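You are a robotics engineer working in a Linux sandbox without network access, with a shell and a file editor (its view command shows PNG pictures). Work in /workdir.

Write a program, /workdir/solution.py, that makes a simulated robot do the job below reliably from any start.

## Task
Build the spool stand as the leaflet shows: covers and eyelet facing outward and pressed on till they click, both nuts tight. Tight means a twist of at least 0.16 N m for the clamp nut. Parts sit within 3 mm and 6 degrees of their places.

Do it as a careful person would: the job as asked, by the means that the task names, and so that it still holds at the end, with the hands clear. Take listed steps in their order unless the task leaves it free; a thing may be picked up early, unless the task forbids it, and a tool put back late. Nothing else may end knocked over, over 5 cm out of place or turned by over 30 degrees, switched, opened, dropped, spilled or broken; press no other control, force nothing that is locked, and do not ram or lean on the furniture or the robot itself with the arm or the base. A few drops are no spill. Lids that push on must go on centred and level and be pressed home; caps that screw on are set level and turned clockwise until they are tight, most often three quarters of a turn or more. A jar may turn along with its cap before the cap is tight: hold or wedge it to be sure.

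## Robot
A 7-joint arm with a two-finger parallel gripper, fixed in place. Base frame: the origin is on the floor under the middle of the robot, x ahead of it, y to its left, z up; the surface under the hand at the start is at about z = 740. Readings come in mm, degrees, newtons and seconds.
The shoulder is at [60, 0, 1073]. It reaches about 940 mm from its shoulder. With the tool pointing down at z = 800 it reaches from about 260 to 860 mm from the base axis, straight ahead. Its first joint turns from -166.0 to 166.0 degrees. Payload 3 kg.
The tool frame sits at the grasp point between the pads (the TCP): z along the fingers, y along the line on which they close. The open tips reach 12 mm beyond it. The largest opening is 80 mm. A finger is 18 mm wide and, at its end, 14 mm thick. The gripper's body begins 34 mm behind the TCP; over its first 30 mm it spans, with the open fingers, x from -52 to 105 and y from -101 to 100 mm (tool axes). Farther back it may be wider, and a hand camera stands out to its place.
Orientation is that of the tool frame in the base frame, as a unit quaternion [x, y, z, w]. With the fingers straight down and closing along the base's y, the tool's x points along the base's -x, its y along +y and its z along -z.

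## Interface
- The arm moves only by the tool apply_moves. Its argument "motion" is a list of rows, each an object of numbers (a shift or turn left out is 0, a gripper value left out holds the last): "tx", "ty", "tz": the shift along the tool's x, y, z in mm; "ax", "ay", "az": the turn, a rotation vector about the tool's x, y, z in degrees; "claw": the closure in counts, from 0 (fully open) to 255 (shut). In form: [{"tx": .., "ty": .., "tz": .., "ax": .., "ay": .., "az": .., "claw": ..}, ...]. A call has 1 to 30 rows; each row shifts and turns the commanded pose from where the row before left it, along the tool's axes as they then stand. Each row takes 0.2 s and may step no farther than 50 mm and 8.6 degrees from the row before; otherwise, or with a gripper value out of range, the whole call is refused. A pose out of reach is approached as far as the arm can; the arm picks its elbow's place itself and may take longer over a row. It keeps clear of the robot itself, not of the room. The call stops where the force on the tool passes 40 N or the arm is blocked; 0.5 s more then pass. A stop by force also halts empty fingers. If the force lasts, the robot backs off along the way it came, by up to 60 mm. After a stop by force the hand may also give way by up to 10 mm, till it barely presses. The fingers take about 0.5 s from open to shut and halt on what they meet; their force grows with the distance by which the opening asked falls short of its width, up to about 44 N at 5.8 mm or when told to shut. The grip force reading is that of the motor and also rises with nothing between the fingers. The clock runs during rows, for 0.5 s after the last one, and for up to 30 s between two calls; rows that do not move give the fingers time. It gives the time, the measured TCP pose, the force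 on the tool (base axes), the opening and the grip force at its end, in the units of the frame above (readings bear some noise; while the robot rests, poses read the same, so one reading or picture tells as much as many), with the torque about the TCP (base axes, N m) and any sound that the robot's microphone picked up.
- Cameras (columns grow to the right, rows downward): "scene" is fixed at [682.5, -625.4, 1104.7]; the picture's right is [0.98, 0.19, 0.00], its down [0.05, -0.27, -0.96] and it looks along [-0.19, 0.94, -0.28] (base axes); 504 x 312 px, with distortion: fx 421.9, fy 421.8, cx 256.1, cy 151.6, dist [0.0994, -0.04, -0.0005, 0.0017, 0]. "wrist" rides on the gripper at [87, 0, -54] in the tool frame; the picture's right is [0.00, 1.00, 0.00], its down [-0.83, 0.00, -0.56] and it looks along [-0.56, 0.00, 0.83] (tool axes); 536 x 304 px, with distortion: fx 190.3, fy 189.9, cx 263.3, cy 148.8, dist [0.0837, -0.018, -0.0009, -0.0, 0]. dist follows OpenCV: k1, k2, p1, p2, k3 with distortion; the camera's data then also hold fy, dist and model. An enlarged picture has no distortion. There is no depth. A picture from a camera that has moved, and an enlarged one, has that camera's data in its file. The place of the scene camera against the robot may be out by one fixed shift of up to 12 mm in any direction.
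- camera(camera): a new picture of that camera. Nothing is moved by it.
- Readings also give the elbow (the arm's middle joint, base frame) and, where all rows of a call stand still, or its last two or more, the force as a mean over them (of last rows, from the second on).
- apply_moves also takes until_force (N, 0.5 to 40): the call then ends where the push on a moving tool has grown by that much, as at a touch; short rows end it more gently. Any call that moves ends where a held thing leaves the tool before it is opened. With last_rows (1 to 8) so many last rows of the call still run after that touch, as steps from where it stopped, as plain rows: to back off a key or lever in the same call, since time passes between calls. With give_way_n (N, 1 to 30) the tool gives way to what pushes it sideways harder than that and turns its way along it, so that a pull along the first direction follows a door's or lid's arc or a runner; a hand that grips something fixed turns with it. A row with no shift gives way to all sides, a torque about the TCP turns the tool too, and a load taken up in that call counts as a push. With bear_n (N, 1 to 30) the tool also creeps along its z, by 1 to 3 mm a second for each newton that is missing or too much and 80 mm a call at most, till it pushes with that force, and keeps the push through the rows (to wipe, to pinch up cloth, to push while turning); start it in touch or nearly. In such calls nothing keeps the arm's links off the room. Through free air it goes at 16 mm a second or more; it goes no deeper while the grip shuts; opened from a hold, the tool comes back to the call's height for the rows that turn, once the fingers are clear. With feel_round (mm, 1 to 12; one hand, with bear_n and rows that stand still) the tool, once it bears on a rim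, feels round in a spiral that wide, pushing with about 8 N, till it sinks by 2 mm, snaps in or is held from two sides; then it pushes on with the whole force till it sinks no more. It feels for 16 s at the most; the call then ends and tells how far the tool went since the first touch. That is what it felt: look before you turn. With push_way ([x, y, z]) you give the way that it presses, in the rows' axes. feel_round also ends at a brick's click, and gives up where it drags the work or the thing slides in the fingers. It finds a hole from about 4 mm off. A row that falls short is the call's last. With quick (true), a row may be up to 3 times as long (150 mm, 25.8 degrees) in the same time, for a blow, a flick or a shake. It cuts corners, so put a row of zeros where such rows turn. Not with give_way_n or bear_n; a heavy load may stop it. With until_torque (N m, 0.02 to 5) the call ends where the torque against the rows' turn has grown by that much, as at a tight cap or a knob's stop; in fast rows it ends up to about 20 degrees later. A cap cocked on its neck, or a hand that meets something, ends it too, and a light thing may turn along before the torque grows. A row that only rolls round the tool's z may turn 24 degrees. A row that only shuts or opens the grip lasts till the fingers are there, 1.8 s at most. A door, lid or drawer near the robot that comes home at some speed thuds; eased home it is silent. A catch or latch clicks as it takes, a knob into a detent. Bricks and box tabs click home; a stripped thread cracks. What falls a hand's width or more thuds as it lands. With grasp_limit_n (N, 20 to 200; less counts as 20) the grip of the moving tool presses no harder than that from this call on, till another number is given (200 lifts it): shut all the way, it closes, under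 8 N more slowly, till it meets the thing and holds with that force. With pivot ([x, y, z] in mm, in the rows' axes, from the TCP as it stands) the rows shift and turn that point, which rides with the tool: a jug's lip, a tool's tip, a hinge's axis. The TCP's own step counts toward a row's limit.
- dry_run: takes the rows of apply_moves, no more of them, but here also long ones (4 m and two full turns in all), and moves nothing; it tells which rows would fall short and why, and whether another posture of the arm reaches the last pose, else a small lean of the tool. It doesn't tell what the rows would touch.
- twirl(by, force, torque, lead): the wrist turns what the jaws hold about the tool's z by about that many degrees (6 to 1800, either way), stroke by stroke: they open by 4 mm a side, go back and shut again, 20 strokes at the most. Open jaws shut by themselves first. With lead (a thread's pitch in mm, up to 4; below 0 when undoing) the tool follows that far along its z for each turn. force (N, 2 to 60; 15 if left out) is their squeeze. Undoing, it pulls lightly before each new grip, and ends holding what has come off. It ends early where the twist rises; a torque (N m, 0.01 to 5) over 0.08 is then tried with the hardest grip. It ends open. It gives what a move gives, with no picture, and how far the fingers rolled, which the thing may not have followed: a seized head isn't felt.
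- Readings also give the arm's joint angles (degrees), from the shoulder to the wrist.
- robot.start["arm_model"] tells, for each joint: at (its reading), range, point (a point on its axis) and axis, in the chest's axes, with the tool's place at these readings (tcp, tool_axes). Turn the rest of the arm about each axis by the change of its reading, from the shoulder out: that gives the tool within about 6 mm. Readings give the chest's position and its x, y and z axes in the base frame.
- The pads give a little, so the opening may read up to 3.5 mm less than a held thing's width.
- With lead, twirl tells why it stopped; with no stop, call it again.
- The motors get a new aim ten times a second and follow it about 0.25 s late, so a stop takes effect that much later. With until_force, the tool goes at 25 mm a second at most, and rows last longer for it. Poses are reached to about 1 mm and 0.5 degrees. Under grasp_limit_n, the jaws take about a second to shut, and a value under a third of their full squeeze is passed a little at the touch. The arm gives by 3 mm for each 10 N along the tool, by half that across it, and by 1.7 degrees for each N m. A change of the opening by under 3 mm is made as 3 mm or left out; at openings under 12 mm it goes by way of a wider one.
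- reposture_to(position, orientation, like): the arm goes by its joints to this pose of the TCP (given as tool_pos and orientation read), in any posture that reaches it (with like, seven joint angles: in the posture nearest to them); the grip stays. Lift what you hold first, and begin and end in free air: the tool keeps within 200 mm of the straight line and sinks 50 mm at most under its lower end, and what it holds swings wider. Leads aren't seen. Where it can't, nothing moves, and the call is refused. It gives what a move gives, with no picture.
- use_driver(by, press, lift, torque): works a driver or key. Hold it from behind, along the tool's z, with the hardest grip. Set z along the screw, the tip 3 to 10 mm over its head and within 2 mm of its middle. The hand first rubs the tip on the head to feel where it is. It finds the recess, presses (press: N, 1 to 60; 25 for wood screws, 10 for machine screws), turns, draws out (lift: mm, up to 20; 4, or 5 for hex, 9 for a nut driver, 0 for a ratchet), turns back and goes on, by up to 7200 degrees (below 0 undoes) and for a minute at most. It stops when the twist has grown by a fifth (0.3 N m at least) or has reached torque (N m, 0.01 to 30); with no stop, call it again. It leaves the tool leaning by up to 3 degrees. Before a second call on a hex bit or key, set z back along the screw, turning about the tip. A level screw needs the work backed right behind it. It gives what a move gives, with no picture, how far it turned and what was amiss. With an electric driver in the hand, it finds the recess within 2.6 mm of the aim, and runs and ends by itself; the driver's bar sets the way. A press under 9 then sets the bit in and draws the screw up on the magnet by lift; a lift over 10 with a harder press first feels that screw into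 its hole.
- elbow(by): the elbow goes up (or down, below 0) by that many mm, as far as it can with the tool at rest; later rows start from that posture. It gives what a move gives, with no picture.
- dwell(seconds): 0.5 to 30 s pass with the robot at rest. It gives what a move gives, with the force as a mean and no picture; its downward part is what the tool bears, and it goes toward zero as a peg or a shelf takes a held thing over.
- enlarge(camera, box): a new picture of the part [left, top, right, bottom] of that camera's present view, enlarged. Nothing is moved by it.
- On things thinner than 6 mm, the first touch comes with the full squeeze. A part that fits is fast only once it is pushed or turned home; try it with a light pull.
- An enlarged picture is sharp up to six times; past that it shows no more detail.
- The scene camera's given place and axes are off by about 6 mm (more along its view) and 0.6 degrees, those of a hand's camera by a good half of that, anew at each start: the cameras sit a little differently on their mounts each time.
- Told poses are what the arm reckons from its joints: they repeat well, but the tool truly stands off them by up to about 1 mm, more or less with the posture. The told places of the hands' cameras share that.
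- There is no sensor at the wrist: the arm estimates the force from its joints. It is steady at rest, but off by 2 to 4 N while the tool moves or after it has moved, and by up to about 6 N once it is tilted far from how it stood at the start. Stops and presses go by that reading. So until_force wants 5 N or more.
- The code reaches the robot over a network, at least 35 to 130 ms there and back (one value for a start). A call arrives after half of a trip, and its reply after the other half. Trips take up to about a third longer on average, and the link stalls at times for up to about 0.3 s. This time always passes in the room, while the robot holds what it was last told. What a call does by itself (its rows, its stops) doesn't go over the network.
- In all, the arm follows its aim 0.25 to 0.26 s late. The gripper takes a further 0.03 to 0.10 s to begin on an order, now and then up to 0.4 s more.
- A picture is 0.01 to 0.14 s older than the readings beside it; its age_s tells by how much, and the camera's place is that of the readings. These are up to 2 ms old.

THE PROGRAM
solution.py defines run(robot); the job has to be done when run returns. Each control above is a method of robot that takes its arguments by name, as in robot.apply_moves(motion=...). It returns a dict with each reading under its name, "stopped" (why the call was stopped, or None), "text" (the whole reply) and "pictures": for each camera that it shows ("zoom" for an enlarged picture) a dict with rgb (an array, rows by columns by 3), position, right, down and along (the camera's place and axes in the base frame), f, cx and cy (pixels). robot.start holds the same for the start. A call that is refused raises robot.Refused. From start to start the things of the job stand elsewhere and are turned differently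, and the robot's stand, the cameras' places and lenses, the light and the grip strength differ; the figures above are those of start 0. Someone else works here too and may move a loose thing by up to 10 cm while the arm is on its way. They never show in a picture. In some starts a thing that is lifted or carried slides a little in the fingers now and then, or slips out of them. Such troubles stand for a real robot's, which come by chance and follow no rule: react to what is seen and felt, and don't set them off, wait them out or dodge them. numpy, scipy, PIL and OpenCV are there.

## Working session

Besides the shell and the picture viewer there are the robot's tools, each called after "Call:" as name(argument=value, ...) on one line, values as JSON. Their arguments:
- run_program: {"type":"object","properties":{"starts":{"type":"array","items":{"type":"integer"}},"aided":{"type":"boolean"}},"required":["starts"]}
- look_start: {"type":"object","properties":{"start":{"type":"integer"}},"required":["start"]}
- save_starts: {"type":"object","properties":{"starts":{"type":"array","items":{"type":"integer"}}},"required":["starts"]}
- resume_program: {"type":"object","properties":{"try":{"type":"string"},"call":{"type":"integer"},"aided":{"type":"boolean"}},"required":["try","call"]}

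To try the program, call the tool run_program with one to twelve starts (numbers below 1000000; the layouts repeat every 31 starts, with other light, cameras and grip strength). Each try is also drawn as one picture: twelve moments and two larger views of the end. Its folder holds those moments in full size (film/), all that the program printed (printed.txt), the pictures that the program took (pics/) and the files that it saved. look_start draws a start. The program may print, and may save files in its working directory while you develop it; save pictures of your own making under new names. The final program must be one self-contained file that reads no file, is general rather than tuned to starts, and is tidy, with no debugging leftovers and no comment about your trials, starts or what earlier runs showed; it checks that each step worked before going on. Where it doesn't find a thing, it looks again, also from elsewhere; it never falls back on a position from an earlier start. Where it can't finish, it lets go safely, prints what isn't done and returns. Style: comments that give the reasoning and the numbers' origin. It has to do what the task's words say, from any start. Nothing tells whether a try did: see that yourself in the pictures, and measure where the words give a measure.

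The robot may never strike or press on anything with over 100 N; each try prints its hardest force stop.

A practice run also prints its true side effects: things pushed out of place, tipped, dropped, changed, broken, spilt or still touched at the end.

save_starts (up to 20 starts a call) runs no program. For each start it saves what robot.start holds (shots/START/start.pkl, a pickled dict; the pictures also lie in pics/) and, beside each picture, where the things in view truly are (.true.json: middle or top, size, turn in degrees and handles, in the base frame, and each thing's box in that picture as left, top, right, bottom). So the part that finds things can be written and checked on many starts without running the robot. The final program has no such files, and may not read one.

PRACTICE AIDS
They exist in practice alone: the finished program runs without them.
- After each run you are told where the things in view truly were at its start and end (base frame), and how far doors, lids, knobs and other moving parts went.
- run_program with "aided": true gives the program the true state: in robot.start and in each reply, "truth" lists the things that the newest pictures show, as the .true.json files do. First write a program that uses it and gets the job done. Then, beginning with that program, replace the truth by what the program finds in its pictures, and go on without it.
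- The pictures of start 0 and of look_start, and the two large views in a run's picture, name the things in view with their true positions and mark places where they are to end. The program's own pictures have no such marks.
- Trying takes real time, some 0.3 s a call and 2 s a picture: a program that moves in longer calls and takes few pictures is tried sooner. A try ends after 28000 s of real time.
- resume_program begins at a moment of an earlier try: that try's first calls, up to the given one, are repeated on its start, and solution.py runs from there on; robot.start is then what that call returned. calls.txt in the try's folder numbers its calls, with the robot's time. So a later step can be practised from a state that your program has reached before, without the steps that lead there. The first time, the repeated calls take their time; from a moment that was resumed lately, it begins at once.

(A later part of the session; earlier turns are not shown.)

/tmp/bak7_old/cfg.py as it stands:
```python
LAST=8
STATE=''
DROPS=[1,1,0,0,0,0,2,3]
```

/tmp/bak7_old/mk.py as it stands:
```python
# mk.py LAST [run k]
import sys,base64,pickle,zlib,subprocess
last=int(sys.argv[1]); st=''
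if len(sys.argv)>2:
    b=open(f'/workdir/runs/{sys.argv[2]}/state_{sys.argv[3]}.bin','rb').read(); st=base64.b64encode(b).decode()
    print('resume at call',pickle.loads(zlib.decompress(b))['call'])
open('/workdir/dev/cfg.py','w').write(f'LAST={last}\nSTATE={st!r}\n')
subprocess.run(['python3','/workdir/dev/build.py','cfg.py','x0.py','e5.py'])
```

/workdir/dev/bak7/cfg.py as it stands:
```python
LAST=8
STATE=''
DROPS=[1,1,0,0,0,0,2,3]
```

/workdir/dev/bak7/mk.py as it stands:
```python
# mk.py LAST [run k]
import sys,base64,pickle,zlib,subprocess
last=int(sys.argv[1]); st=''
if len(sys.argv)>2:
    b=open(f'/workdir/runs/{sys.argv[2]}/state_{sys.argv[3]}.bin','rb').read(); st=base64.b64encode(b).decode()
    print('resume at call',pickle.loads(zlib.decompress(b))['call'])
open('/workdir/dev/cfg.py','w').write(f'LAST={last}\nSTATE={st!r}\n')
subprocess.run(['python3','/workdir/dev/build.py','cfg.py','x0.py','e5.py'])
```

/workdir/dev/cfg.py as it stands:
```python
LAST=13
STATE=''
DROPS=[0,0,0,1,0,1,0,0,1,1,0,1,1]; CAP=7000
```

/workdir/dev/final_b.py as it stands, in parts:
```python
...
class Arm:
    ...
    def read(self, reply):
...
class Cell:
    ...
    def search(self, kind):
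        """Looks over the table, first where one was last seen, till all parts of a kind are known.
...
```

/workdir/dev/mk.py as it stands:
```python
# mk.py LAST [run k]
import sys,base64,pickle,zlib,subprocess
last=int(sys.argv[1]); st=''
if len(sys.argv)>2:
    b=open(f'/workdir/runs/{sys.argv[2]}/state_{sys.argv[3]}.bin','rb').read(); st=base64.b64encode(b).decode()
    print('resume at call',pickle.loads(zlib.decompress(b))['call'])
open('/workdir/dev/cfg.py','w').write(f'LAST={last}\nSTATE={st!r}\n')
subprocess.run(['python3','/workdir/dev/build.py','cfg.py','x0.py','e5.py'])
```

```bash
cd /workdir/dev; python3 mk.py 13; cat cfg.py | cut -c1-80
```

```text
LAST=13
STATE=''
```

Call:
run_program(starts=[310,311,312,313,314,315,316,317,318,319,320,336])

```text
start 310: the program ran to its end; ended at 2320 s after 1336 calls; force stops 0; side effects: none; picture: runs/051_start310/film.png
truly, at the start (base frame, mm): spool stand base middle [524.0, 289.0, 767.0], turned -55.0 degrees; roller rail middle [425.0, 604.0, 756.0], turned 61.0 degrees; roller bearing middle [363.0, 364.0, 755.0], turned -46.0 degrees; roller bearing middle [325.0, 404.0, 755.0], turned -46.0 degrees; roller rail middle [833.0, 216.0, 754.0], turned -130.0 degrees; roller bearing middle [598.0, 108.0, 755.0], turned -38.0 degrees; roller bearing middle [642.0, 74.0, 755.0], turned -38.0 degrees; clamp bar middle [631.0, 3.0, 758.0], turned -38.0 degrees; filament guide middle [251.0, 391.0, 753.0], turned 44.0 degrees; rail cover middle [351.0, 477.0, 760.0], turned -46.0 degrees; clamp nut middle [429.0, 408.0, 754.0], turned -157.0 degrees; rail cover middle [712.0, 108.0, 760.0], turned -38.0 degrees; clamp nut middle [770.0, 17.0, 754.0], turned 28.0 degrees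; guide eyelet middle [283.0, 343.0, 756.0], turned 71.0 degrees; stand clamp board middle [700.0, 92.0, 748.0], turned -38.0 degrees; spool stand leaflet middle [720.0, 512.0, 873.0], turned -41.0 degrees
truly, at the end (base frame, mm): spool stand base middle [523.0, 289.0, 767.0], turned -55.0 degrees; roller rail middle [505.0, 315.0, 772.0], turned -145.0 degrees; roller bearing middle [507.0, 238.0, 782.0], turned -55.0 degrees; roller bearing middle [470.0, 292.0, 782.0], turned 126.0 degrees; roller rail middle [541.0, 264.0, 772.0], turned 35.0 degrees; roller bearing middle [576.0, 287.0, 782.0], turned -56.0 degrees; roller bearing middle [539.0, 340.0, 782.0], turned 36.0 degrees; clamp bar middle [523.0, 289.0, 778.0], turned -55.0 degrees; filament guide middle [455.0, 242.0, 777.0], turned -55.0 degrees; rail cover middle [500.0, 322.0, 778.0], turned -145.0 degrees; clamp nut middle [562.0, 234.0, 789.0], turned 20.0 degrees; rail cover middle [546.0, 256.0, 778.0], turned 35.0 degrees; clamp nut middle [484.0, 345.0, 789.0], turned 176.0 degrees; guide eyelet middle [450.0, 239.0, 793.0], turned 125.0 degrees; stand rail board middle [337.0, 464.0, 748.0], turned -46.0 degrees; stand clamp board middle [700.0, 92.0, 748.0], turned -38.0 degrees
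Setback at 1189 s, with the bar next: the bar has slid in the fingers
done

start 311: the program ran to its end; ended at 2192 s after 1348 calls; force stops 0; side effects: none; picture: runs/051_start311/film.png
truly, at the start (base frame, mm): spool stand base middle [532.0, 293.0, 767.0], turned 54.0 degrees; roller rail middle [428.0, 590.0, 756.0], turned 61.0 degrees; roller bearing middle [354.0, 367.0, 755.0], turned -45.0 degrees; roller bearing middle [315.0, 406.0, 755.0], turned -45.0 degrees; roller rail middle [801.0, 153.0, 757.0], turned -12.0 degrees; roller bearing middle [613.0, 116.0, 755.0], turned -47.0 degrees; roller bearing middle [651.0, 76.0, 755.0], turned -47.0 degrees; clamp bar middle [630.0, 8.0, 758.0], turned -47.0 degrees; filament guide middle [241.0, 395.0, 753.0], turned 88.0 degrees; rail cover middle [341.0, 480.0, 760.0], turned -45.0 degrees; clamp nut middle [162.0, 440.0, 754.0], turned 7.0 degrees; rail cover middle [726.0, 98.0, 760.0], turned -47.0 degrees; clamp nut middle [708.0, 3.0, 754.0], turned 103.0 degrees; guide eyelet middle [340.0, 326.0, 756.0], turned 12.0 degrees
truly, at the end (base frame, mm): spool stand base middle [532.0, 293.0, 767.0], turned 54.0 degrees; roller rail middle [514.0, 267.0, 772.0], turned -36.0 degrees; roller bearing middle [517.0, 344.0, 782.0], turned 54.0 degrees; roller bearing middle [479.0, 291.0, 782.0], turned -38.0 degrees; roller rail middle [550.0, 318.0, 772.0], turned 144.0 degrees; roller bearing middle [585.0, 295.0, 782.0], turned 142.0 degrees; roller bearing middle [547.0, 242.0, 782.0], turned -38.0 degrees; clamp bar middle [533.0, 293.0, 778.0], turned -126.0 degrees; filament guide middle [599.0, 245.0, 777.0], turned 54.0 degrees; rail cover middle [556.0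, 325.0, 778.0], turned 144.0 degrees; clamp nut middle [492.0, 238.0, 789.0], turned -4.0 degrees; rail cover middle [509.0, 260.0, 778.0], turned -36.0 degrees; clamp nut middle [572.0, 348.0, 789.0], turned 123.0 degrees; guide eyelet middle [603.0, 241.0, 793.0], turned -126.0 degrees; stand clamp board middle [711.0, 85.0, 748.0], turned -47.0 degrees; spool stand leaflet middle [742.0, 518.0, 873.0], turned -39.0 degrees
Setback at 968 s, with the cover next: stopped in row 3: the force on the tool changed by as much as was asked; the commanded pose now lies on the row's line, as far along as the tool got
done

start 312: the program ran to its end; ended at 2462 s after 1439 calls; force stops 0; side effects: none; picture: runs/051_start312/film.png
truly, at the start (base frame, mm): spool stand base middle [548.0, 478.0, 767.0], turned -39.0 degrees; roller rail middle [425.0, 712.0, 757.0], turned 129.0 degrees; roller bearing middle [394.0, 544.0, 755.0], turned -46.0 degrees; roller bearing middle [356.0, 584.0, 755.0], turned -46.0 degrees; roller rail middle [846.0, 352.0, 757.0], turned -71.0 degrees; roller bearing middle [645.0, 330.0, 755.0], turned -58.0 degrees; roller bearing middle [673.0, 283.0, 755.0], turned -58.0 degrees; clamp bar middle [639.0, 221.0, 758.0], turned -58.0 degrees; filament guide middle [264.0, 575.0, 753.0], turned 161.0 degrees; rail cover middle [383.0, 657.0, 760.0], turned -46.0 degrees; clamp nut middle [374.0, 783.0, 754.0], turned -118.0 degrees; rail cover middle [752.0, 291.0, 760.0], turned -58.0 degrees; clamp nut middle [797.0, 185.0, 754.0], turned -140.0 degrees; guide eyelet middle [328.0, 605.0, 756.0], turned 39.0 degrees; stand clamp board middle [734.0, 280.0, 748.0], turned -58.0 degrees
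truly, at the end (base frame, mm): spool stand base middle [546.0, 478.0, 767.0], turned -39.0 degrees; roller rail middle [570.0, 458.0, 772.0], turned 51.0 degrees; roller bearing middle [545.0, 424.0, 782.0], turned 49.0 degrees; roller bearing middle [495.0, 465.0, 782.0], turned 53.0 degrees; roller rail middle [522.0, 497.0, 772.0], turned -129.0 degrees; roller bearing middle [598.0, 489.0, 782.0], turned -127.0 degrees; roller bearing middle [548.0, 530.0, 782.0], turned 53.0 degrees; clamp bar middle [546.0, 477.0, 778.0], turned 141.0 degrees; filament guide middle [495.0, 414.0, 777.0], turned -39.0 degrees; rail cover middle [515.0, 503.0, 778.0], turned -129.0 degrees; clamp nut middle [493.0, 520.0, 789.0], turned 168.0 degrees; rail cover middle [577.0, 452.0, 778.0], turned 51.0 degrees; clamp nut middle [599.0, 435.0, 789.0], turned -110.0 degrees; guide eyelet middle [491.0, 409.0, 793.0], turned 141.0 degrees; stand rail board middle [367.0, 641.0, 748.0], turned -46.0 degrees; stand clamp board middle [733.0, 279.0, 748.0], turned -58.0 degrees
done

start 313: the program ran to its end; ended at 2755 s after 1623 calls; force stops 0; side effects: none; picture: runs/051_start313/film.png
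truly, at the start (base frame, mm): spool stand base middle [539.0, 340.0, 767.0], turned 131.0 degrees; roller rail middle [471.0, 696.0, 749.0], turned -126.0 degrees; roller bearing middle [374.0, 450.0, 755.0], turned -35.0 degrees; roller bearing middle [329.0, 481.0, 755.0], turned -35.0 degrees; roller rail middle [837.0, 242.0, 754.0], turned 75.0 degrees; roller bearing middle [597.0, 155.0, 755.0], turned -45.0 degrees; roller bearing middle [636.0, 116.0, 755.0], turned -45.0 degrees; clamp bar middle [616.0, 47.0, 758.0], turned -45.0 degrees; filament guide middle [277.0, 425.0, 753.0], turned -80.0 degrees; rail cover middle [341.0, 559.0, 760.0], turned -35.0 degrees; clamp nut middle [309.0, 523.0, 754.0], turned -77.0 degrees; rail cover middle [710.0, 141.0, 760.0], turned -45.0 degrees; clamp nut middle [736.0, 46.0, 754.0], turned -7.0 degrees; guide eyelet middle [409.0, 504.0, 756.0], turned 100.0 degrees; stand rail board middle [330.0, 542.0, 748.0], turned -35.0 degrees
truly, at the end (base frame, mm): spool stand base middle [537.0, 341.0, 767.0], turned 130.0 degrees; roller rail middle [517.0, 365.0, 772.0], turned -140.0 degrees; roller bearing middle [485.0, 339.0, 782.0], turned 41.0 degrees; roller bearing middle [526.0, 289.0, 782.0], turned -50.0 degrees; roller rail middle [557.0, 317.0, 772.0], turned 40.0 degrees; roller bearing middle [549.0, 393.0, 782.0], turned -49.0 degrees; roller bearing middle [590.0, 343.0, 782.0], turned 38.0 degrees; clamp bar middle [537.0, 341.0, 778.0], turned 130.0 degrees; filament guide middle [600.0, 394.0, 777.0], turned 130.0 degrees; rail cover middle [512.0, 371.0, 778.0], turned -140.0 degrees; clamp nut middle [493.0, 393.0, 789.0], turned 52.0 degrees; rail cover middle [563.0, 310.0, 778.0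], turned 40.0 degrees; clamp nut middle [582.0, 289.0, 789.0], turned -142.0 degrees; guide eyelet middle [605.0, 398.0, 793.0], turned -50.0 degrees; spool stand leaflet middle [741.0, 559.0, 873.0], turned -49.0 degrees; stand clamp board middle [696.0, 126.0, 748.0], turned -45.0 degrees
Setback at 859 s, with the bearing next: the bearing has slid in the fingers
Setback at 1292 s, with the cover next: stopped in row 7: the held thing left the tool; the commanded pose is now the measured one
Setback at 1985 s, with the nut next: the nut has slid in the fingers
done

start 314: the program ran to its end; ended at 2481 s after 1522 calls; force stops 0; side effects: none; picture: runs/051_start314/film.png
truly, at the start (base frame, mm): spool stand base middle [562.0, 380.0, 767.0], turned -36.0 degrees; roller rail middle [447.0, 661.0, 757.0], turned 117.0 degrees; roller bearing middle [396.0, 464.0, 755.0], turned -48.0 degrees; roller bearing middle [359.0, 505.0, 755.0], turned -48.0 degrees; roller rail middle [897.0, 301.0, 756.0], turned -101.0 degrees; roller bearing middle [691.0, 215.0, 755.0], turned -47.0 degrees; roller bearing middle [729.0, 175.0, 755.0], turned -47.0 degrees; clamp bar middle [708.0, 107.0, 758.0], turned -47.0 degrees; filament guide middle [229.0, 514.0, 753.0], turned 122.0 degrees; rail cover middle [387.0, 578.0, 760.0], turned -48.0 degrees; clamp nut middle [303.0, 535.0, 754.0], turned -142.0 degrees; rail cover middle [804.0, 198.0, 760.0], turned -47.0 degrees; clamp nut middle [737.0, 128.0, 754.0], turned -147.0 degrees; guide eyelet middle [456.0, 516.0, 756.0], turned 2.0 degrees; stand rail board middle [372.0, 564.0, 748.0], turned -48.0 degrees
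truly, at the end (base frame, mm): spool stand base middle [563.0, 382.0, 767.0], turned -37.0 degrees; roller rail middle [587.0, 363.0, 772.0], turned 53.0 degrees; roller bearing middle [563.0, 328.0, 782.0], turned 53.0 degrees; roller bearing middle [511.0, 367.0, 782.0], turned 143.0 degrees; roller rail middle [538.0, 400.0, 772.0], turned -127.0 degrees; roller bearing middle [613.0, 396.0, 782.0], turned 55.0 degrees; roller bearing middle [562.0, 435.0, 782.0], turned 143.0 degrees; clamp bar middle [563.0, 381.0, 778.0], turned -37.0 degrees; filament guide middle [513.0, 316.0, 777.0], turned -37.0 degrees; rail cover middle [530.0, 405.0, 778.0], turned -127.0 degrees; clamp nut middle [508.0, 422.0, 789.0], turned -103.0 degrees; rail cover middle [594.0, 358.0, 778.0], turned 53.0 degrees; clamp nut middle [617.0, 341.0, 789.0], turned -37.0 degrees; guide eyelet middle [510.0, 311.0, 793.0], turned 143.0 degrees; stand rail board middle [372.0, 564.0, 748.0], turned -48.0 degrees; stand clamp board middle [790.0, 184.0, 748.0], turned -47.0 degrees
Setback at 841 s, with the bearing next: the bearing has slid in the fingers
Setback at 999 s, with the cover next: stopped in row 7: the held thing left the tool; the commanded pose is now the measured one
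done

start 315: the program ran to its end; ended at 2319 s after 1342 calls; force stops 0; side effects: none; picture: runs/051_start315/film.png
truly, at the start (base frame, mm): spool stand base middle [569.0, 380.0, 767.0], turned -43.0 degrees; roller rail middle [477.0, 725.0, 754.0], turned -88.0 degrees; roller bearing middle [373.0, 483.0, 755.0], turned -53.0 degrees; roller bearing middle [340.0, 526.0, 755.0], turned -53.0 degrees; roller rail middle [850.0, 269.0, 757.0], turned 161.0 degrees; roller bearing middle [659.0, 241.0, 755.0], turned -48.0 degrees; roller bearing middle [696.0, 201.0, 755.0], turned -48.0 degrees; clamp bar middle [674.0, 133.0, 758.0], turned -48.0 degrees; filament guide middle [252.0, 481.0, 753.0], turned -147.0 degrees; rail cover middle [374.0, 597.0, 760.0], turned -53.0 degrees; clamp nut middle [426.0, 524.0, 754.0], turned -156.0 degrees; rail cover middle [771.0, 222.0, 760.0], turned -48.0 degrees; clamp nut middle [814.0, 111.0, 754.0], turned 120.0 degrees; guide eyelet middle [313.0, 486.0, 756.0], turned 24.0 degrees; stand rail board middle [358.0, 584.0, 748.0], turned -53.0 degrees; teal t-shirt middle [211.0, 815.0, 784.0], its own corners (two of the hem, then the upper outer ends) [[283.0, 754.0, 743.0], [190.0, 809.0, 742.0], [359.0, 849.0, 752.0], [218.0, 724.0, 741.0]], the middle of its top edge [156.0, 916.0, 745.0], 12% lying open
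truly, at the end (base frame, mm): spool stand base middle [567.0, 380.0, 767.0], turned -43.0 degrees; roller rail middle [544.0, 401.0, 772.0], turned -133.0 degrees; roller bearing middle [515.0, 371.0, 782.0], turned -134.0 degrees; roller bearing middle [572.0, 433.0, 782.0], turned 136.0 degrees; roller rail middle [590.0, 359.0, 772.0], turned 47.0 degrees; roller bearing middle [620.0, 389.0, 782.0], turned -131.0 degrees; roller bearing middle [563.0, 327.0, 782.0], turned -43.0 degrees; clamp bar middle [568.0, 380.0, 778.0], turned 137.0 degrees; filament guide middle [511.0, 319.0, 777.0], turned -43.0 degrees; rail cover middle [538.0, 407.0, 778.0], turned -133.0 degrees; clamp nut middle [617.0, 334.0, 789.0], turned -115.0 degrees; rail cover middle [597.0, 353.0, 778.0], turned 47.0 degrees; clamp nut middle [517.0, 426.0, 789.0], turned -80.0 degrees; guide eyelet middle [507.0, 315.0, 793.0], turned 137.0 degrees; stand clamp board middle [754.0, 208.0, 748.0], turned -47.0 degrees; stand rail board middle [358.0, 584.0, 748.0], turned -53.0 degrees
done

start 316: the program ran to its end; ended at 2248 s after 1342 calls; force stops 0; side effects: none; picture: runs/051_start316/film.png
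truly, at the start (base frame, mm): spool stand base middle [633.0, 393.0, 767.0], turned -131.0 degrees; roller rail middle [495.0, 629.0, 757.0], turned -44.0 degrees; roller bearing middle [458.0, 461.0, 755.0], turned -44.0 degrees; roller bearing middle [418.0, 499.0, 755.0], turned -44.0 degrees; roller rail middle [894.0, 263.0, 757.0], turned -48.0 degrees; roller bearing middle [725.0, 230.0, 755.0], turned -48.0 degrees; roller bearing middle [762.0, 190.0, 755.0], turned -48.0 degrees; clamp bar middle [740.0, 122.0, 758.0], turned -48.0 degrees; filament guide middle [342.0, 520.0, 753.0], turned -7.0 degrees; rail cover middle [442.0, 574.0, 760.0], turned -44.0 degrees; clamp nut middle [505.0, 509.0, 754.0], turned -92.0 degrees; rail cover middle [837.0, 211.0, 760.0], turned -48.0 degrees; clamp nut middle [833.0, 48.0, 754.0], turned -117.0 degrees; guide eyelet middle [398.0, 540.0, 756.0], turned 25.0 degrees
truly, at the end (base frame, mm): spool stand base middle [632.0, 393.0, 767.0], turned -131.0 degrees; roller rail middle [612.0, 370.0, 772.0], turned -41.0 degrees; roller bearing middle [579.0, 397.0, 782.0], turned -42.0 degrees; roller bearing middle [622.0, 445.0, 782.0], turned 137.0 degrees; roller rail middle [653.0, 417.0, 772.0], turned 139.0 degrees; roller bearing middle [643.0, 342.0, 782.0], turned -132.0 degrees; roller bearing middle [685.0, 390.0, 782.0], turned 139.0 degrees; clamp bar middle [632.0, 393.0, 778.0], turned 49.0 degrees; filament guide middle [570.0, 447.0, 777.0], turned -131.0 degrees; rail cover middle [606.0, 363.0, 778.0], turned -41.0 degrees; clamp nut middle [587.0, 342.0, 789.0], turned -135.0 degrees; rail cover middle [658.0, 423.0, 778.0], turned 139.0 degrees; clamp nut middle [677.0, 444.0, 789.0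], turned 35.0 degrees; guide eyelet middle [566.0, 451.0, 793.0], turned 49.0 degrees; stand rail board middle [428.0, 559.0, 748.0], turned -44.0 degrees; spool stand leaflet middle [836.0, 601.0, 873.0], turned -39.0 degrees
done

start 317: the program ran to its end; ended at 2207 s after 1287 calls; force stops 0; side effects: none; picture: runs/051_start317/film.png
truly, at the start (base frame, mm): spool stand base middle [503.0, 353.0, 767.0], turned -38.0 degrees; roller rail middle [412.0, 671.0, 757.0], turned -45.0 degrees; roller bearing middle [372.0, 449.0, 755.0], turned -44.0 degrees; roller bearing middle [333.0, 487.0, 755.0], turned -44.0 degrees; roller rail middle [808.0, 282.0, 755.0], turned 48.0 degrees; roller bearing middle [596.0, 156.0, 755.0], turned -36.0 degrees; roller bearing middle [640.0, 124.0, 755.0], turned -36.0 degrees; clamp bar middle [632.0, 53.0, 758.0], turned -36.0 degrees; filament guide middle [222.0, 470.0, 753.0], turned 54.0 degrees; rail cover middle [357.0, 562.0, 760.0], turned -44.0 degrees; clamp nut middle [287.0, 533.0, 754.0], turned -44.0 degrees; rail cover middle [710.0, 161.0, 760.0], turned -36.0 degrees; clamp nut middle [642.0, 225.0, 754.0], turned 133.0 degrees; guide eyelet middle [322.0, 439.0, 756.0], turned 48.0 degrees; stand rail board middle [343.0, 548.0, 748.0], turned -44.0 degrees
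truly, at the end (base frame, mm): spool stand base middle [502.0, 352.0, 767.0], turned -37.0 degrees; roller rail middle [477.0, 371.0, 772.0], turned -127.0 degrees; roller bearing middle [553.0, 366.0, 782.0], turned 51.0 degrees; roller bearing middle [451.0, 339.0, 782.0], turned 55.0 degrees; roller rail middle [526.0, 333.0, 772.0], turned 53.0 degrees; roller bearing middle [502.0, 299.0, 782.0], turned 143.0 degrees; roller bearing middle [502.0, 405.0, 782.0], turned 53.0 degrees; clamp bar middle [502.0, 352.0, 778.0], turned 142.0 degrees; filament guide middle [452.0, 287.0, 777.0], turned -37.0 degrees; rail cover middle [470.0, 377.0, 778.0], turned -127.0 degrees; clamp nut middle [448.0, 394.0, 789.0], turned -135.0 degrees; rail cover middle [533.0, 328.0, 778.0], turned 53.0 degrees; clamp nut middle [556.0, 311.0, 789.0], turned -137.0 degrees; guide eyelet middle [448.0, 282.0, 793.0], turned 143.0 degrees; stand rail board middle [342.0, 547.0, 748.0], turned -44.0 degrees; stand clamp board middle [698.0, 144.0, 748.0], turned -36.0 degrees
done

start 318: the program ran to its end; ended at 2329 s after 1396 calls; force stops 0; side effects: none; picture: runs/051_start318/film.png
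truly, at the start (base frame, mm): spool stand base middle [475.0, 293.0, 767.0], turned 127.0 degrees; roller rail middle [392.0, 644.0, 754.0], turned 85.0 degrees; roller bearing middle [306.0, 401.0, 755.0], turned -49.0 degrees; roller bearing middle [270.0, 442.0, 755.0], turned -49.0 degrees; roller rail middle [727.0, 184.0, 757.0], turned -43.0 degrees; roller bearing middle [560.0, 137.0, 755.0], turned -43.0 degrees; roller bearing middle [601.0, 100.0, 755.0], turned -43.0 degrees; clamp bar middle [584.0, 31.0, 758.0], turned -43.0 degrees; filament guide middle [199.0, 442.0, 753.0], turned 178.0 degrees; rail cover middle [301.0, 515.0, 760.0], turned -49.0 degrees; clamp nut middle [245.0, 476.0, 754.0], turned 175.0 degrees; rail cover middle [674.0, 127.0, 760.0], turned -43.0 degrees; clamp nut middle [722.0, 23.0, 754.0], turned -120.0 degrees; guide eyelet middle [219.0, 375.0, 756.0], turned 5.0 degrees; stand rail board middle [285.0, 502.0, 748.0], turned -49.0 degrees; teal t-shirt middle [141.0, 744.0, 784.0], its own corners (two of the hem, then the upper outer ends) [[213.0, 683.0, 743.0], [120.0, 738.0, 742.0], [289.0, 778.0, 752.0], [147.0, 653.0, 741.0]], the middle of its top edge [85.0, 845.0, 745.0], 12% lying open
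truly, at the end (base frame, mm): spool stand base middle [474.0, 294.0, 767.0], turned 127.0 degrees; roller rail middle [493.0, 269.0, 772.0], turned 37.0 degrees; roller bearing middle [421.0, 295.0, 782.0], turned -145.0 degrees; roller bearing middle [460.0, 242.0, 782.0], turned -141.0 degrees; roller rail middle [456.0, 319.0, 772.0], turned -143.0 degrees; roller bearing middle [489.0, 345.0, 782.0], turned 127.0 degrees; roller bearing middle [527.0, 293.0, 782.0], turned -141.0 degrees; clamp bar middle [474.0, 294.0, 778.0], turned -53.0 degrees; filament guide middle [540.0, 343.0, 777.0], turned 127.0 degrees; rail cover middle [451.0, 326.0, 778.0], turned -143.0 degrees; clamp nut middle [434.0, 348.0, 789.0], turned 63.0 degrees; rail cover middle [498.0, 262.0, 778.0], turned 37.0 degrees; clamp nut middle [515.0, 239.0, 789.0], turned -86.0 degrees; guide eyelet middle [545.0, 346.0, 793.0], turned -53.0 degrees; spool stand leaflet middle [713.0, 550.0, 873.0], turned -51.0 degrees; stand clamp board middle [660.0, 113.0, 748.0], turned -43.0 degrees
Setback at 331 s, with the rail next: stopped in row 11: the held thing left the tool; the commanded pose is now the measured one
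Setback at 401 s, with the rail next: stopped in row 2: the held thing left the tool; the commanded pose is now the measured one
done

start 319: the program ran to its end; ended at 2356 s after 1436 calls; force stops 0; side effects: none; picture: runs/051_start319/film.png
truly, at the start (base frame, mm): spool stand base middle [615.0, 302.0, 767.0], turned -30.0 degrees; roller rail middle [475.0, 545.0, 757.0], turned -42.0 degrees; roller bearing middle [443.0, 375.0, 755.0], turned -42.0 degrees; roller bearing middle [402.0, 412.0, 755.0], turned -42.0 degrees; roller rail middle [907.0, 165.0, 757.0], turned -61.0 degrees; roller bearing middle [712.0, 149.0, 755.0], turned -52.0 degrees; roller bearing middle [745.0, 105.0, 755.0], turned -52.0 degrees; clamp bar middle [718.0, 40.0, 758.0], turned -52.0 degrees; filament guide middle [491.0, 427.0, 753.0], turned -23.0 degrees; rail cover middle [423.0, 488.0, 760.0], turned -42.0 degrees; clamp nut middle [362.0, 439.0, 754.0], turned -21.0 degrees; rail cover middle [822.0, 121.0, 760.0], turned -52.0 degrees; clamp nut middle [888.0, 23.0, 754.0], turned 69.0 degrees; guide eyelet middle [366.0, 371.0, 756.0], turned -28.0 degrees
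truly, at the end (base frame, mm): spool stand base middle [614.0, 302.0, 767.0], turned -30.0 degrees; roller rail middle [641.0, 286.0, 772.0], turned 60.0 degrees; roller bearing middle [565.0, 283.0, 782.0], turned 60.0 degrees; roller bearing middle [608.0, 355.0, 782.0], turned 150.0 degrees; roller rail middle [588.0, 318.0, 772.0], turned -120.0 degrees; roller bearing middle [664.0, 322.0, 782.0], turned -31.0 degrees; roller bearing middle [621.0, 249.0, 782.0], turned -120.0 degrees; clamp bar middle [614.0, 302.0, 778.0], turned -30.0 degrees; filament guide middle [573.0, 231.0, 777.0], turned -30.0 degrees; rail cover middle [580.0, 322.0, 778.0], turned -120.0 degrees; clamp nut middle [556.0, 336.0, 789.0], turned 110.0 degrees; rail cover middle [649.0, 282.0, 778.0], turned 60.0 degrees; clamp nut middle [673.0, 268.0, 789.0], turned -174.0 degrees; guide eyelet middle [570.0, 226.0, 793.0], turned 150.0 degrees; stand clamp board middle [806.0, 109.0, 748.0], turned -52.0 degrees; stand rail board middle [410.0, 472.0, 748.0], turned -42.0 degrees
done

start 320: the program ran to its end; ended at 2382 s after 1436 calls; force stops 0; side effects: none; picture: runs/051_start320/film.png
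truly, at the start (base frame, mm): spool stand base middle [573.0, 336.0, 767.0], turned -129.0 degrees; roller rail middle [400.0, 534.0, 757.0], turned -45.0 degrees; roller bearing middle [359.0, 366.0, 755.0], turned -45.0 degrees; roller bearing middle [320.0, 405.0, 755.0], turned -45.0 degrees; roller rail middle [782.0, 145.0, 757.0], turned -43.0 degrees; roller bearing middle [616.0, 99.0, 755.0], turned -43.0 degrees; roller bearing middle [656.0, 62.0, 755.0], turned -43.0 degrees; clamp bar middle [639.0, -8.0, 758.0], turned -43.0 degrees; filament guide middle [247.0, 391.0, 753.0], turned 45.0 degrees; rail cover middle [345.0, 480.0, 760.0], turned -45.0 degrees; clamp nut middle [274.0, 451.0, 754.0], turned -45.0 degrees; rail cover middle [730.0, 89.0, 760.0], turned -43.0 degrees; clamp nut middle [740.0, 14.0, 754.0], turned 172.0 degrees; guide eyelet middle [243.0, 348.0, 756.0], turned 43.0 degrees; stand clamp board middle [716.0, 74.0, 748.0], turned -43.0 degrees; stand rail board middle [331.0, 465.0, 748.0], turned -45.0 degrees
truly, at the end (base frame, mm): spool stand base middle [574.0, 335.0, 767.0], turned -129.0 degrees; roller rail middle [554.0, 311.0, 772.0], turned -39.0 degrees; roller bearing middle [521.0, 336.0, 782.0], turned -39.0 degrees; roller bearing middle [562.0, 387.0, 782.0], turned -37.0 degrees; roller rail middle [593.0, 360.0, 772.0], turned 141.0 degrees; roller bearing middle [586.0, 284.0, 782.0], turned -38.0 degrees; roller bearing middle [627.0, 334.0, 782.0], turned 52.0 degrees; clamp bar middle [574.0, 335.0, 778.0], turned -129.0 degrees; filament guide middle [510.0, 387.0, 777.0], turned -129.0 degrees; rail cover middle [549.0, 304.0, 778.0], turned -39.0 degrees; clamp nut middle [616.0, 388.0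, 789.0], turned -30.0 degrees; rail cover middle [599.0, 367.0, 778.0], turned 141.0 degrees; clamp nut middle [531.0, 282.0, 789.0], turned -44.0 degrees; guide eyelet middle [505.0, 391.0, 793.0], turned -129.0 degrees; stand rail board middle [331.0, 465.0, 748.0], turned -45.0 degrees; spool stand leaflet middle [729.0, 533.0, 873.0], turned -47.0 degrees
Setback at 727 s, with the bearing next: stopped in row 2: the force on the tool changed by as much as was asked; the commanded pose now lies on the row's line, as far along as the tool got
Setback at 1401 s, with the nut next: the nut has slid in the fingers
done

start 336: the program ran to its end; ended at 2243 s after 1405 calls; force stops 0; side effects: none; picture: runs/051_start336/film.png
truly, at the start (base frame, mm): spool stand base middle [527.0, 369.0, 767.0], turned -40.0 degrees; roller rail middle [394.0, 633.0, 757.0], turned 45.0 degrees; roller bearing middle [361.0, 436.0, 755.0], turned -41.0 degrees; roller bearing middle [320.0, 472.0, 755.0], turned -41.0 degrees; roller rail middle [834.0, 244.0, 757.0], turned -143.0 degrees; roller bearing middle [616.0, 197.0, 755.0], turned -47.0 degrees; roller bearing middle [654.0, 157.0, 755.0], turned -47.0 degrees; clamp bar middle [632.0, 89.0, 758.0], turned -47.0 degrees; filament guide middle [248.0, 453.0, 753.0], turned 49.0 degrees; rail cover middle [340.0, 548.0, 760.0], turned -41.0 degrees; clamp nut middle [292.0, 419.0, 754.0], turned -48.0 degrees; rail cover middle [729.0, 179.0, 760.0], turned -47.0 degrees; clamp nut middle [646.0, 267.0, 754.0], turned 64.0 degrees; guide eyelet middle [267.0, 388.0, 756.0], turned 104.0 degrees; stand clamp board middle [714.0, 165.0, 748.0], turned -47.0 degrees
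truly, at the end (base frame, mm): spool stand base middle [524.0, 368.0, 767.0], turned -40.0 degrees; roller rail middle [501.0, 388.0, 772.0], turned -130.0 degrees; roller bearing middle [522.0, 315.0, 782.0], turned -128.0 degrees; roller bearing middle [473.0, 357.0, 782.0], turned 141.0 degrees; roller rail middle [548.0, 348.0, 772.0], turned 50.0 degrees; roller bearing middle [576.0, 379.0, 782.0], turned 141.0 degrees; roller bearing middle [527.0, 421.0, 782.0], turned -132.0 degrees; clamp bar middle [525.0, 368.0, 778.0], turned 140.0 degrees; filament guide middle [472.0, 305.0, 777.0], turned -40.0 degrees; rail cover middle [494.0, 394.0, 778.0], turned -130.0 degrees; clamp nut middle [472.0, 411.0, 789.0], turned -125.0 degrees; rail cover middle [555.0, 342.0, 778.0], turned 50.0 degrees; clamp nut middle [576.0, 324.0, 789.0], turned -118.0 degrees; guide eyelet middle [468.0, 300.0, 793.0], turned 140.0 degrees; stand rail board middle [327.0, 533.0, 748.0], turned -41.0 degrees; stand clamp board middle [714.0, 165.0, 748.0], turned -47.0 degrees
done
```

```bash
cd /workdir; cp dev/final_b.py solution.py; cd runs; for d in 051_start*; do echo "== $d $(tail -1 $d/printed.txt | cut -c1-100)"; grep -E 'SETBACK|passed its|blocked' $d/log.txt | cut -c1-130; done
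```

```text
== 051_start310 done
1189 #746 SETBACK Setback('the bar has slid in the fingers')
== 051_start311 done
968 #639 SETBACK Setback("stopped in row 3: the force on the tool changed by as much as was asked; the commanded pose now lies on 
== 051_start312 done
== 051_start313 done
859 #527 SETBACK Setback('the bearing has slid in the fingers')
1292 #819 SETBACK Setback('stopped in row 7: the held thing left the tool; the commanded pose is now the measured one')
1985 #1211 SETBACK Setback('the nut has slid in the fingers')
== 051_start314 done
841 #549 SETBACK Setback('the bearing has slid in the fingers')
999 #659 SETBACK Setback('stopped in row 7: the held thing left the tool; the commanded pose is now the measured one')
== 051_start315 done
== 051_start316 done
== 051_start317 done
== 051_start318 done
331 #173 SETBACK Setback('stopped in row 11: the held thing left the tool; the commanded pose is now the measured one')
401 #216 SETBACK Setback('stopped in row 2: the held thing left the tool; the commanded pose is now the measured one')
== 051_start319 done
== 051_start320 done
727 #478 SETBACK Setback("stopped in row 2: the force on the tool changed by as much as was asked; the commanded pose now lies on 
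1401 #921 SETBACK Setback('the nut has slid in the fingers')
== 051_start336 done
```

```bash
cd /workdir/runs; cmp ../solution.py ../dev/final_b.py && echo "final_b in place"; python3 - <<'EOF'
import glob,re
for f in sorted(glob.glob('051*/log.txt')):
    L=open(f).read().split('\n'); out=[]
    for i,l in enumerate(L):
        m=re.search(r'plan (guide|rail|bar|nut) .*to None',l)
        if m:
            seg=[]
            for x in L[i+1:]:
                if 'plan ' in x or 'STEP' in x: break
                seg.append(x)
            if any(' left' in x for x in seg): out.append(f"{m[1]}{'/'+re.search(r' w (\S+)',l)[1] if m[1]=='guide' else ''}:{sum('wiggle' in x for x in seg)}")
    slips=[re.search(r'slip \[(.*?)\]',l)[1].split()[2] for l in L if ' slip [' in l]
    print(f.split('/')[0][4:],' '.join(out),'| torque stops',sum('twist at the wrist rose' in l for l in L),'slip Nm',slips,'| clicks',sum("'snap'" in l or "'click'" in l for l in L),'thuds',sum('thud' in l for l in L))
EOF
for d in 051_start311 051_start320; do grep -B5 -A8 'SETBACK.*changed by' $d/log.txt | grep -v ' seed ' | cut -c1-170; echo; done
```

```text
final_b in place
start310 rail:2 rail:3 bar:0 nut:1 nut:0 guide/9.8:1 | torque stops 6 slip Nm ['-0.15', '-0.18'] | clicks 3 thuds 0
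start311 rail:3 rail:2 bar:0 nut:0 nut:0 guide/9.8:1 | torque stops 6 slip Nm ['0.01', '0.02'] | clicks 3 thuds 0
start312 rail:3 rail:0 bar:2 nut:4 nut:0 guide/9.8:3 | torque stops 6 slip Nm ['0.1', '-0.2'] | clicks 3 thuds 0
start313 rail:2 rail:1 bar:0 nut:4 nut:0 guide/9.8:0 | torque stops 6 slip Nm ['0.02', '0.37'] | clicks 3 thuds 0
start314 rail:0 rail:1 bar:0 nut:1 nut:1 guide/9.8:1 | torque stops 6 slip Nm ['-0.12', '0'] | clicks 3 thuds 0
start315 rail:2 rail:0 bar:0 nut:2 nut:0 guide/9.8:0 | torque stops 6 slip Nm ['0.62', '0.39'] | clicks 3 thuds 0
start316 rail:1 rail:2 bar:5 nut:4 nut:0 guide/9.8:2 | torque stops 6 slip Nm ['0.01', '0.24'] | clicks 3 thuds 0
start317 rail:2 rail:5 bar:2 nut:0 nut:0 guide/9.8:1 | torque stops 6 slip Nm ['0.29', '0.39'] | clicks 3 thuds 0
start318 rail:1 rail:0 rail:3 bar:0 nut:0 nut:0 guide/9.8:2 | torque stops 6 slip Nm ['0.09', '0.38'] | clicks 3 thuds 0
start319 rail:1 rail:2 bar:0 nut:0 nut:1 guide/9.8:1 | torque stops 6 slip Nm ['0.06', '0.15'] | clicks 3 thuds 0
start320 rail:1 rail:0 bar:2 nut:1 nut:1 guide/9.8:0 | torque stops 6 slip Nm ['0.12', '-0.02'] | clicks 3 thuds 0
start336 rail:1 rail:0 bar:1 nut:1 nut:1 guide/9.8:3 | torque stops 6 slip Nm ['0.28', '0.07'] | clicks 3 thuds 0
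940 #616 before [-8.21 -0.42 -0.23] [-0.06 -0.08 -0.27] [26.3 33 9.3 119.8 -10.7 25.4 -10.6]
950 #624 left 1.77 4.4 felt 1.9 seen 2.7 gap 2.2
954 #631 eased [2.5 2.7] [-0.6 -0.2 -0.5]
964 #637 base 0.46 [6.45 -5.14 0.36] [0.12 -0.08 0.07] 740.41
964 #637 host 0.52 [0.03 0.51 0.48] [-0.1 0.1 0]
968 #639 SETBACK Setback("stopped in row 3: the force on the tool changed by as much as was asked; the commanded pose now lies on the row's line as far along as the tool 
976 #648 STEP 6 cover 1993
980 #651 base 0.63 [-6.95 4.94 -0.05] [-0.07 -0.03 0.09] 740.36
980 #651 host 0.85 [0.1 -0.13 -0.2] [1.6 -0.1 0.1]
985 #654 squeeze 25.5 25.8 0.1 [-0.9 -0.8 -0.3] 0
986 #655 squeeze 22.0 21.8 0.0 [-0.8 -0.7 -0.3] 0
987 #656 squeeze 18.5 19.7 3.9 [-0.4 0.2 -0.2] 0
993 #657 ! None {'heard': 'snap'} [-1.0 -0.7 -0.2]
993 #657 squeeze 0 18.2 41.5 [-1 -0.7 -0.2] 1

708 #467 plan bearing w 21.8 tcp [0 4.5 12] z [0 -0.54 -0.84] cam -0.54 to ([710 -85 759] [0 1 0])
715 #470 locate bearing 5 0.93 [-1.7 0.6 0] [655.5 62.4 755] [0 0 1]
715 #470 cost 9.6
715 #470 plan bearing w 21.8 tcp [0 4.5 12] z [0 -0.54 -0.84] cam -0.54 to ([710 -85 759] [0 1 0])
721 #472 locate bearing 5 0.83 [1.8 2.1 0] [657.3 64.5 755] [0 0 1]
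727 #478 SETBACK Setback("stopped in row 2: the force on the tool changed by as much as was asked; the commanded pose now lies on the row's line as far along as the tool 
734 #486 gone nut
736 #488 STEP 5 bearing 1634
736 #488 cost 12.0
736 #488 plan bearing w 21.8 tcp [0 5 11.5] z [0 -0.59 -0.81] cam -0.59 to ([701 -98 759] [0 1 0])
745 #491 locate bearing 5 0.8 [4.7 1.9 0] [662 66.4 755] [0 0 1]
745 #491 cost 13.0
745 #491 plan bearing w 21.8 tcp [0 3.5 15.5] z [0 -0.54 -0.84] cam -0.54 to ([701 -98 759] [0 1 0])
```

```bash
cd /workdir/dev; ls; wc -l *.py; cat build.py | head -60
```

```text
a_geom.py
b_shapes.py
bak1
bak10
bak2
bak3
bak4
bak5
bak6
bak7
bak8
bak9
build.py
c_view.py
cfg.py
d_arm.py
e1.py
e10.py
e11.py
e2.py
e3.py
e4.py
e5.py
e6.py
e7.py
e8.py
e9.py
e_find.py
ed.py
f_kinds.py
final_a.py
final_b.py
fit0.pkl
fit1.pkl
g_plan.py
h_cell.py
i_hand.py
j_job.py
k_run.py
lint.py
log.txt
mk.py
old_arm.py
p1.py
p2.py
rect.py
sheet.py
show.sh
t1.py
t10.py
t11.py
t12.py
t13.py
t14.py
t15.py
t16.py
t17.py
t18.py
t19.py
t2.py
t20.py
t21.py
t22.py
t23.py
t24.py
t25.py
t26.py
t27.py
t28.py
t29.py
t3.py
t30.py
t31.py
t32.py
t33.py
t34.py
t35.py
t36.py
t37.py
t38.py
t39.py
t4.py
t40.py
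t41.py
t42.py
t43.py
t44.py
t45.py
t46.py
t47.py
t48.py
t49.py
t5.py
t6.py
t7.py
t8.py
t9.py
t_bench.py
t_col.py
t_dims.py
t_dims2.py
t_find.py
t_find2.py
t_find3.py
t_grasps.py
t_ik.py
t_lib.py
t_m.py
t_plan.py
t_shapes0.py
t_state.py
tr.py
trace.txt
x0.py
x1.py
x2.py
x3.py
x4.py
x5.py
x_lib.py
z_dev.py
   192 a_geom.py
   108 b_shapes.py
    11 build.py
   199 c_view.py
     2 cfg.py
   163 d_arm.py
    50 e1.py
    14 e10.py
    32 e11.py
    38 e2.py
    19 e3.py
     6 e4.py
    10 e5.py
    64 e6.py
    67 e7.py
    73 e8.py
    53 e9.py
   406 e_find.py
     3 ed.py
   195 f_kinds.py
  2554 final_a.py
  2595 final_b.py
   244 g_plan.py
   491 h_cell.py
   246 i_hand.py
   417 j_job.py
    12 k_run.py
    15 lint.py
     8 mk.py
   152 old_arm.py
   185 p1.py
    65 p2.py
    23 rect.py
    10 sheet.py
    15 t1.py
    15 t10.py
    13 t11.py
    18 t12.py
    17 t13.py
    17 t14.py
    14 t15.py
    24 t16.py
    18 t17.py
    13 t18.py
    14 t19.py
     7 t2.py
    27 t20.py
    13 t21.py
    18 t22.py
    20 t23.py
    19 t24.py
    14 t25.py
    10 t26.py
    23 t27.py
    16 t28.py
    14 t29.py
    11 t3.py
    30 t30.py
    34 t31.py
    20 t32.py
    19 t33.py
    15 t34.py
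    27 t35.py
    14 t36.py
    17 t37.py
    13 t38.py
    13 t39.py
    15 t4.py
    26 t40.py
    16 t41.py
    29 t42.py
    19 t43.py
    26 t44.py
     4 t45.py
    12 t46.py
     8 t47.py
    34 t48.py
    26 t49.py
    20 t5.py
    30 t6.py
    42 t7.py
    12 t8.py
    12 t9.py
    15 t_bench.py
    30 t_col.py
    50 t_dims.py
    31 t_dims2.py
    24 t_find.py
    20 t_find2.py
    23 t_find3.py
     7 t_grasps.py
    13 t_ik.py
    24 t_lib.py
     5 t_m.py
    17 t_plan.py
    19 t_shapes0.py
    39 t_state.py
     9 tr.py
    22 x0.py
    16 x1.py
    17 x2.py
    19 x3.py
    35 x4.py
     9 x5.py
    41 x_lib.py
    63 z_dev.py
 10173 total
import sys,re
final='--final' in sys.argv
files=[a for a in sys.argv[1:] if not a.startswith('--')]
core=['a_geom.py','b_shapes.py','c_view.py','d_arm.py','e_find.py','f_kinds.py','g_plan.py','h_cell.py','i_hand.py','j_job.py']
out=[]
for f in ([] if final else ['z_dev.py'])+core+files:
    s=open('/workdir/dev/'+f).read()
    s=''.join(l for l in s.splitlines(True) if '# build:drop' not in l and not (final and '# build:dev' in l))
    out.append(s.strip('\n')+'\n')
open('/workdir/solution.py','w').write('\n\n'.join(out))
compile(open('/workdir/solution.py').read(),'s','exec')
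```

```bash
cd /workdir/dev; grep -n "def locate_base" -A70 h_cell.py
```

```text
407:    def locate_base(self, around):
408-        """Corrects the base's pose from where the hand is, and returns the picture."""
409-        view = self.close_up(circle(around, 70, 8), 0)
410-        flat = pose(turn(Z, heading(self.base[:, 0])), (*self.base[:2, 3], TABLE))
411-        start = scan(BASE, [flat], grid(6, 0.75), [view], 0.75)[0]
412-        T, quality = best_fit(BASE, [flat, start], [view], (2, 2, 0.3, 0.1, 0.1, 1.5),
413-                              (2, 1.5, 1, 0.7, 0.5), self.screens())
414-        LOG('  base', round(quality, 2), (T[:3, 3] - self.base[:3, 3]).round(2), rotation_vector(T[:3, :3] @ self.base[:3, :3].T).round(2), round(T[2, 3], 2))  # build:dev
415-        if quality < 0.35:
416-            SHOW('nobase', view, [(BASE, T)], self.screens())  # build:dev
417-            self.find_base_again()
418-            raise Setback("the base wasn't where it had been")
419-        self.place_base(T)
420-        return view
421-
422-    def find_base_again(self):
423-        self.move([shifted(self.arm.pose, 40 * Z)])
424-        self.look_down_on(self.base[:3, 3], 230)
425-        views = self.overview(tiles=False)
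426-        T, quality = find_base(views, self.base[:3, 3])
427-        LOG('  base again', round(quality, 2), T[:3, 3].round(), heading(T[:, 0]))  # build:dev
428-        if quality > 0.33:
429-            self.place_base(T if T[:3, 0] @ self.base[:3, 0] > 0 else T @ pose(turn(Z, 180)))
430-
431-    def glance(self, place, height=190, earlier=(), doubt=0.0):
432-        """Looks down on a place and brings the list of parts up to date. Returns the pictures."""
433-        if not self.look_down_on(place, height):
434-            return []
435-        fresh = self.overview()
436-        for part in list(self.parts):
437-            if part.seat is None and part is not self.held and self.is_gone(part, fresh):
438-                LOG('  gone', part.kind.name)  # build:dev
439-                self.forget(part)
440-        for kind in KINDS:
441-            self.find_parts(kind, fresh, earlier, doubt)
442-        return fresh
443-
444-    def search(self, kind):
445-        """Looks over the table, first where one was last seen, till all parts of a kind are known.
446-
447-        A part that is still missing after a round is accepted on a poorer likeness.
448-        """
449-        point = self.last_seen.get(kind, self.base[:3, 3])
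450-        middles = sorted((T[:3, 3] for T in self.boards + [self.base]),
451-                         key=lambda p: np.linalg.norm(p - point))
452-        around = [point + far * turn(Z, a) @ level(point)
453-                  for far, count in ((90, 3), (240, 6)) for a in range(0, 360, 360 // count)]
454-        ends = [p + out * level(p) for p in middles for out in (120, -120)]
455-        earlier = []
456-        for doubt, place in ([(0, p) for p in [point] + around[:3] + middles + around[3:]]
457-                             + [(0.13, p) for p in [point] + ends]):
458-            earlier += self.glance(place, 190, earlier, doubt)[:1]
459-            if place is around[2] and kind.shape.radius > 50:
460-                self.search_stand(kind)
461-            if not self.missing(kind):
462-                break
463-        else:
464-            self.phantoms = []
465-        self.last_seen.pop(kind, None)
466-
467-    def search_stand(self, kind):
468-        """Looks from three sides for a long part that has fallen across the stand."""
469-        middle, screens = self.base[:3, 3], self.screens()
470-        for aside in (0, 70, -70):
471-            if self.missing(kind) and self.look_down_on(middle + aside * self.base[:3, 0], 190):
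472-                view = self.close_up(circle(middle, 110, 12), 0)
473-                T, merit = find_heaped(kind.shape, view, self.base, screens + [(BASE, self.base, 0.3)])
474-                LOG(' heaped', kind.name, round(merit, 2), None if T is None else (apply(T, kind.shape.middle).round(1), T[2, :3].round(2)))  # build:dev
475-                SHOW('heaped', view, [(kind.shape, T)] if T is not None else [])  # build:dev
476-                if merit > 0.62:
477-                    self.parts.append(Part(kind, T, [view]))
```

```bash
cd /workdir; ls; ls -d */ | head; grep -n "def best_fit" -A22 dev/c_view.py dev/e_find.py; d=$(ls -d tries/051* 2>/dev/null | head -20); echo $d
```

```text
dev
lay.py
mont.py
pics
runs
shots
solution.py
start0
dev/
pics/
runs/
shots/
start0/
dev/e_find.py:88:def best_fit(shape, starts, views, sigma, reaches, screens=(), frame=np.eye(3)):
dev/e_find.py-89-    fits = [fit(shape, T, views, sigma, reaches, screens, frame) for T in starts]
dev/e_find.py-90-    return max(fits, key=lambda f: f[1])
dev/e_find.py-91-
dev/e_find.py-92-
dev/e_find.py-93-def find_boards(views, grey):
dev/e_find.py-94-    boards = []
dev/e_find.py-95-    for middle, _ in blobs(views, "wood", grey, TABLE + BOARD_THICK, (170, 330), (200, 370)):
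dev/e_find.py-96-        if all(np.linalg.norm(middle - T[:3, 3]) > 150 for T in boards):
dev/e_find.py-97-            near = seeing(views, middle, 200)
dev/e_find.py-98-            rests = [pose(turn(Z, a), (*middle[:2], TABLE)) for a in range(0, 180, 4)]
dev/e_find.py-99-            starts = scan(BOARD, rests, grid(64, 8), near[:2], 8)[:2]
dev/e_find.py-100-            T, quality = best_fit(BOARD, starts, near, LEVEL, (12, 8, 5, 3))
dev/e_find.py-101-            LOG('board', T[:3, 3].round(), round(quality, 2))  # build:dev
dev/e_find.py-102-            if quality > 0.3:
dev/e_find.py-103-                boards.append(T)
dev/e_find.py-104-    return boards
dev/e_find.py-105-
dev/e_find.py-106-
dev/e_find.py-107-def find_base(views, near):
dev/e_find.py-108-    rests = [pose(turn(Z, a), (*near[:2], TABLE)) for a in range(0, 360, 5)]
dev/e_find.py-109-    views = seeing(views, near, 100)
dev/e_find.py-110-    starts = scan(BASE, rests, grid(126, 7), views[:1], 7)[:3]
```

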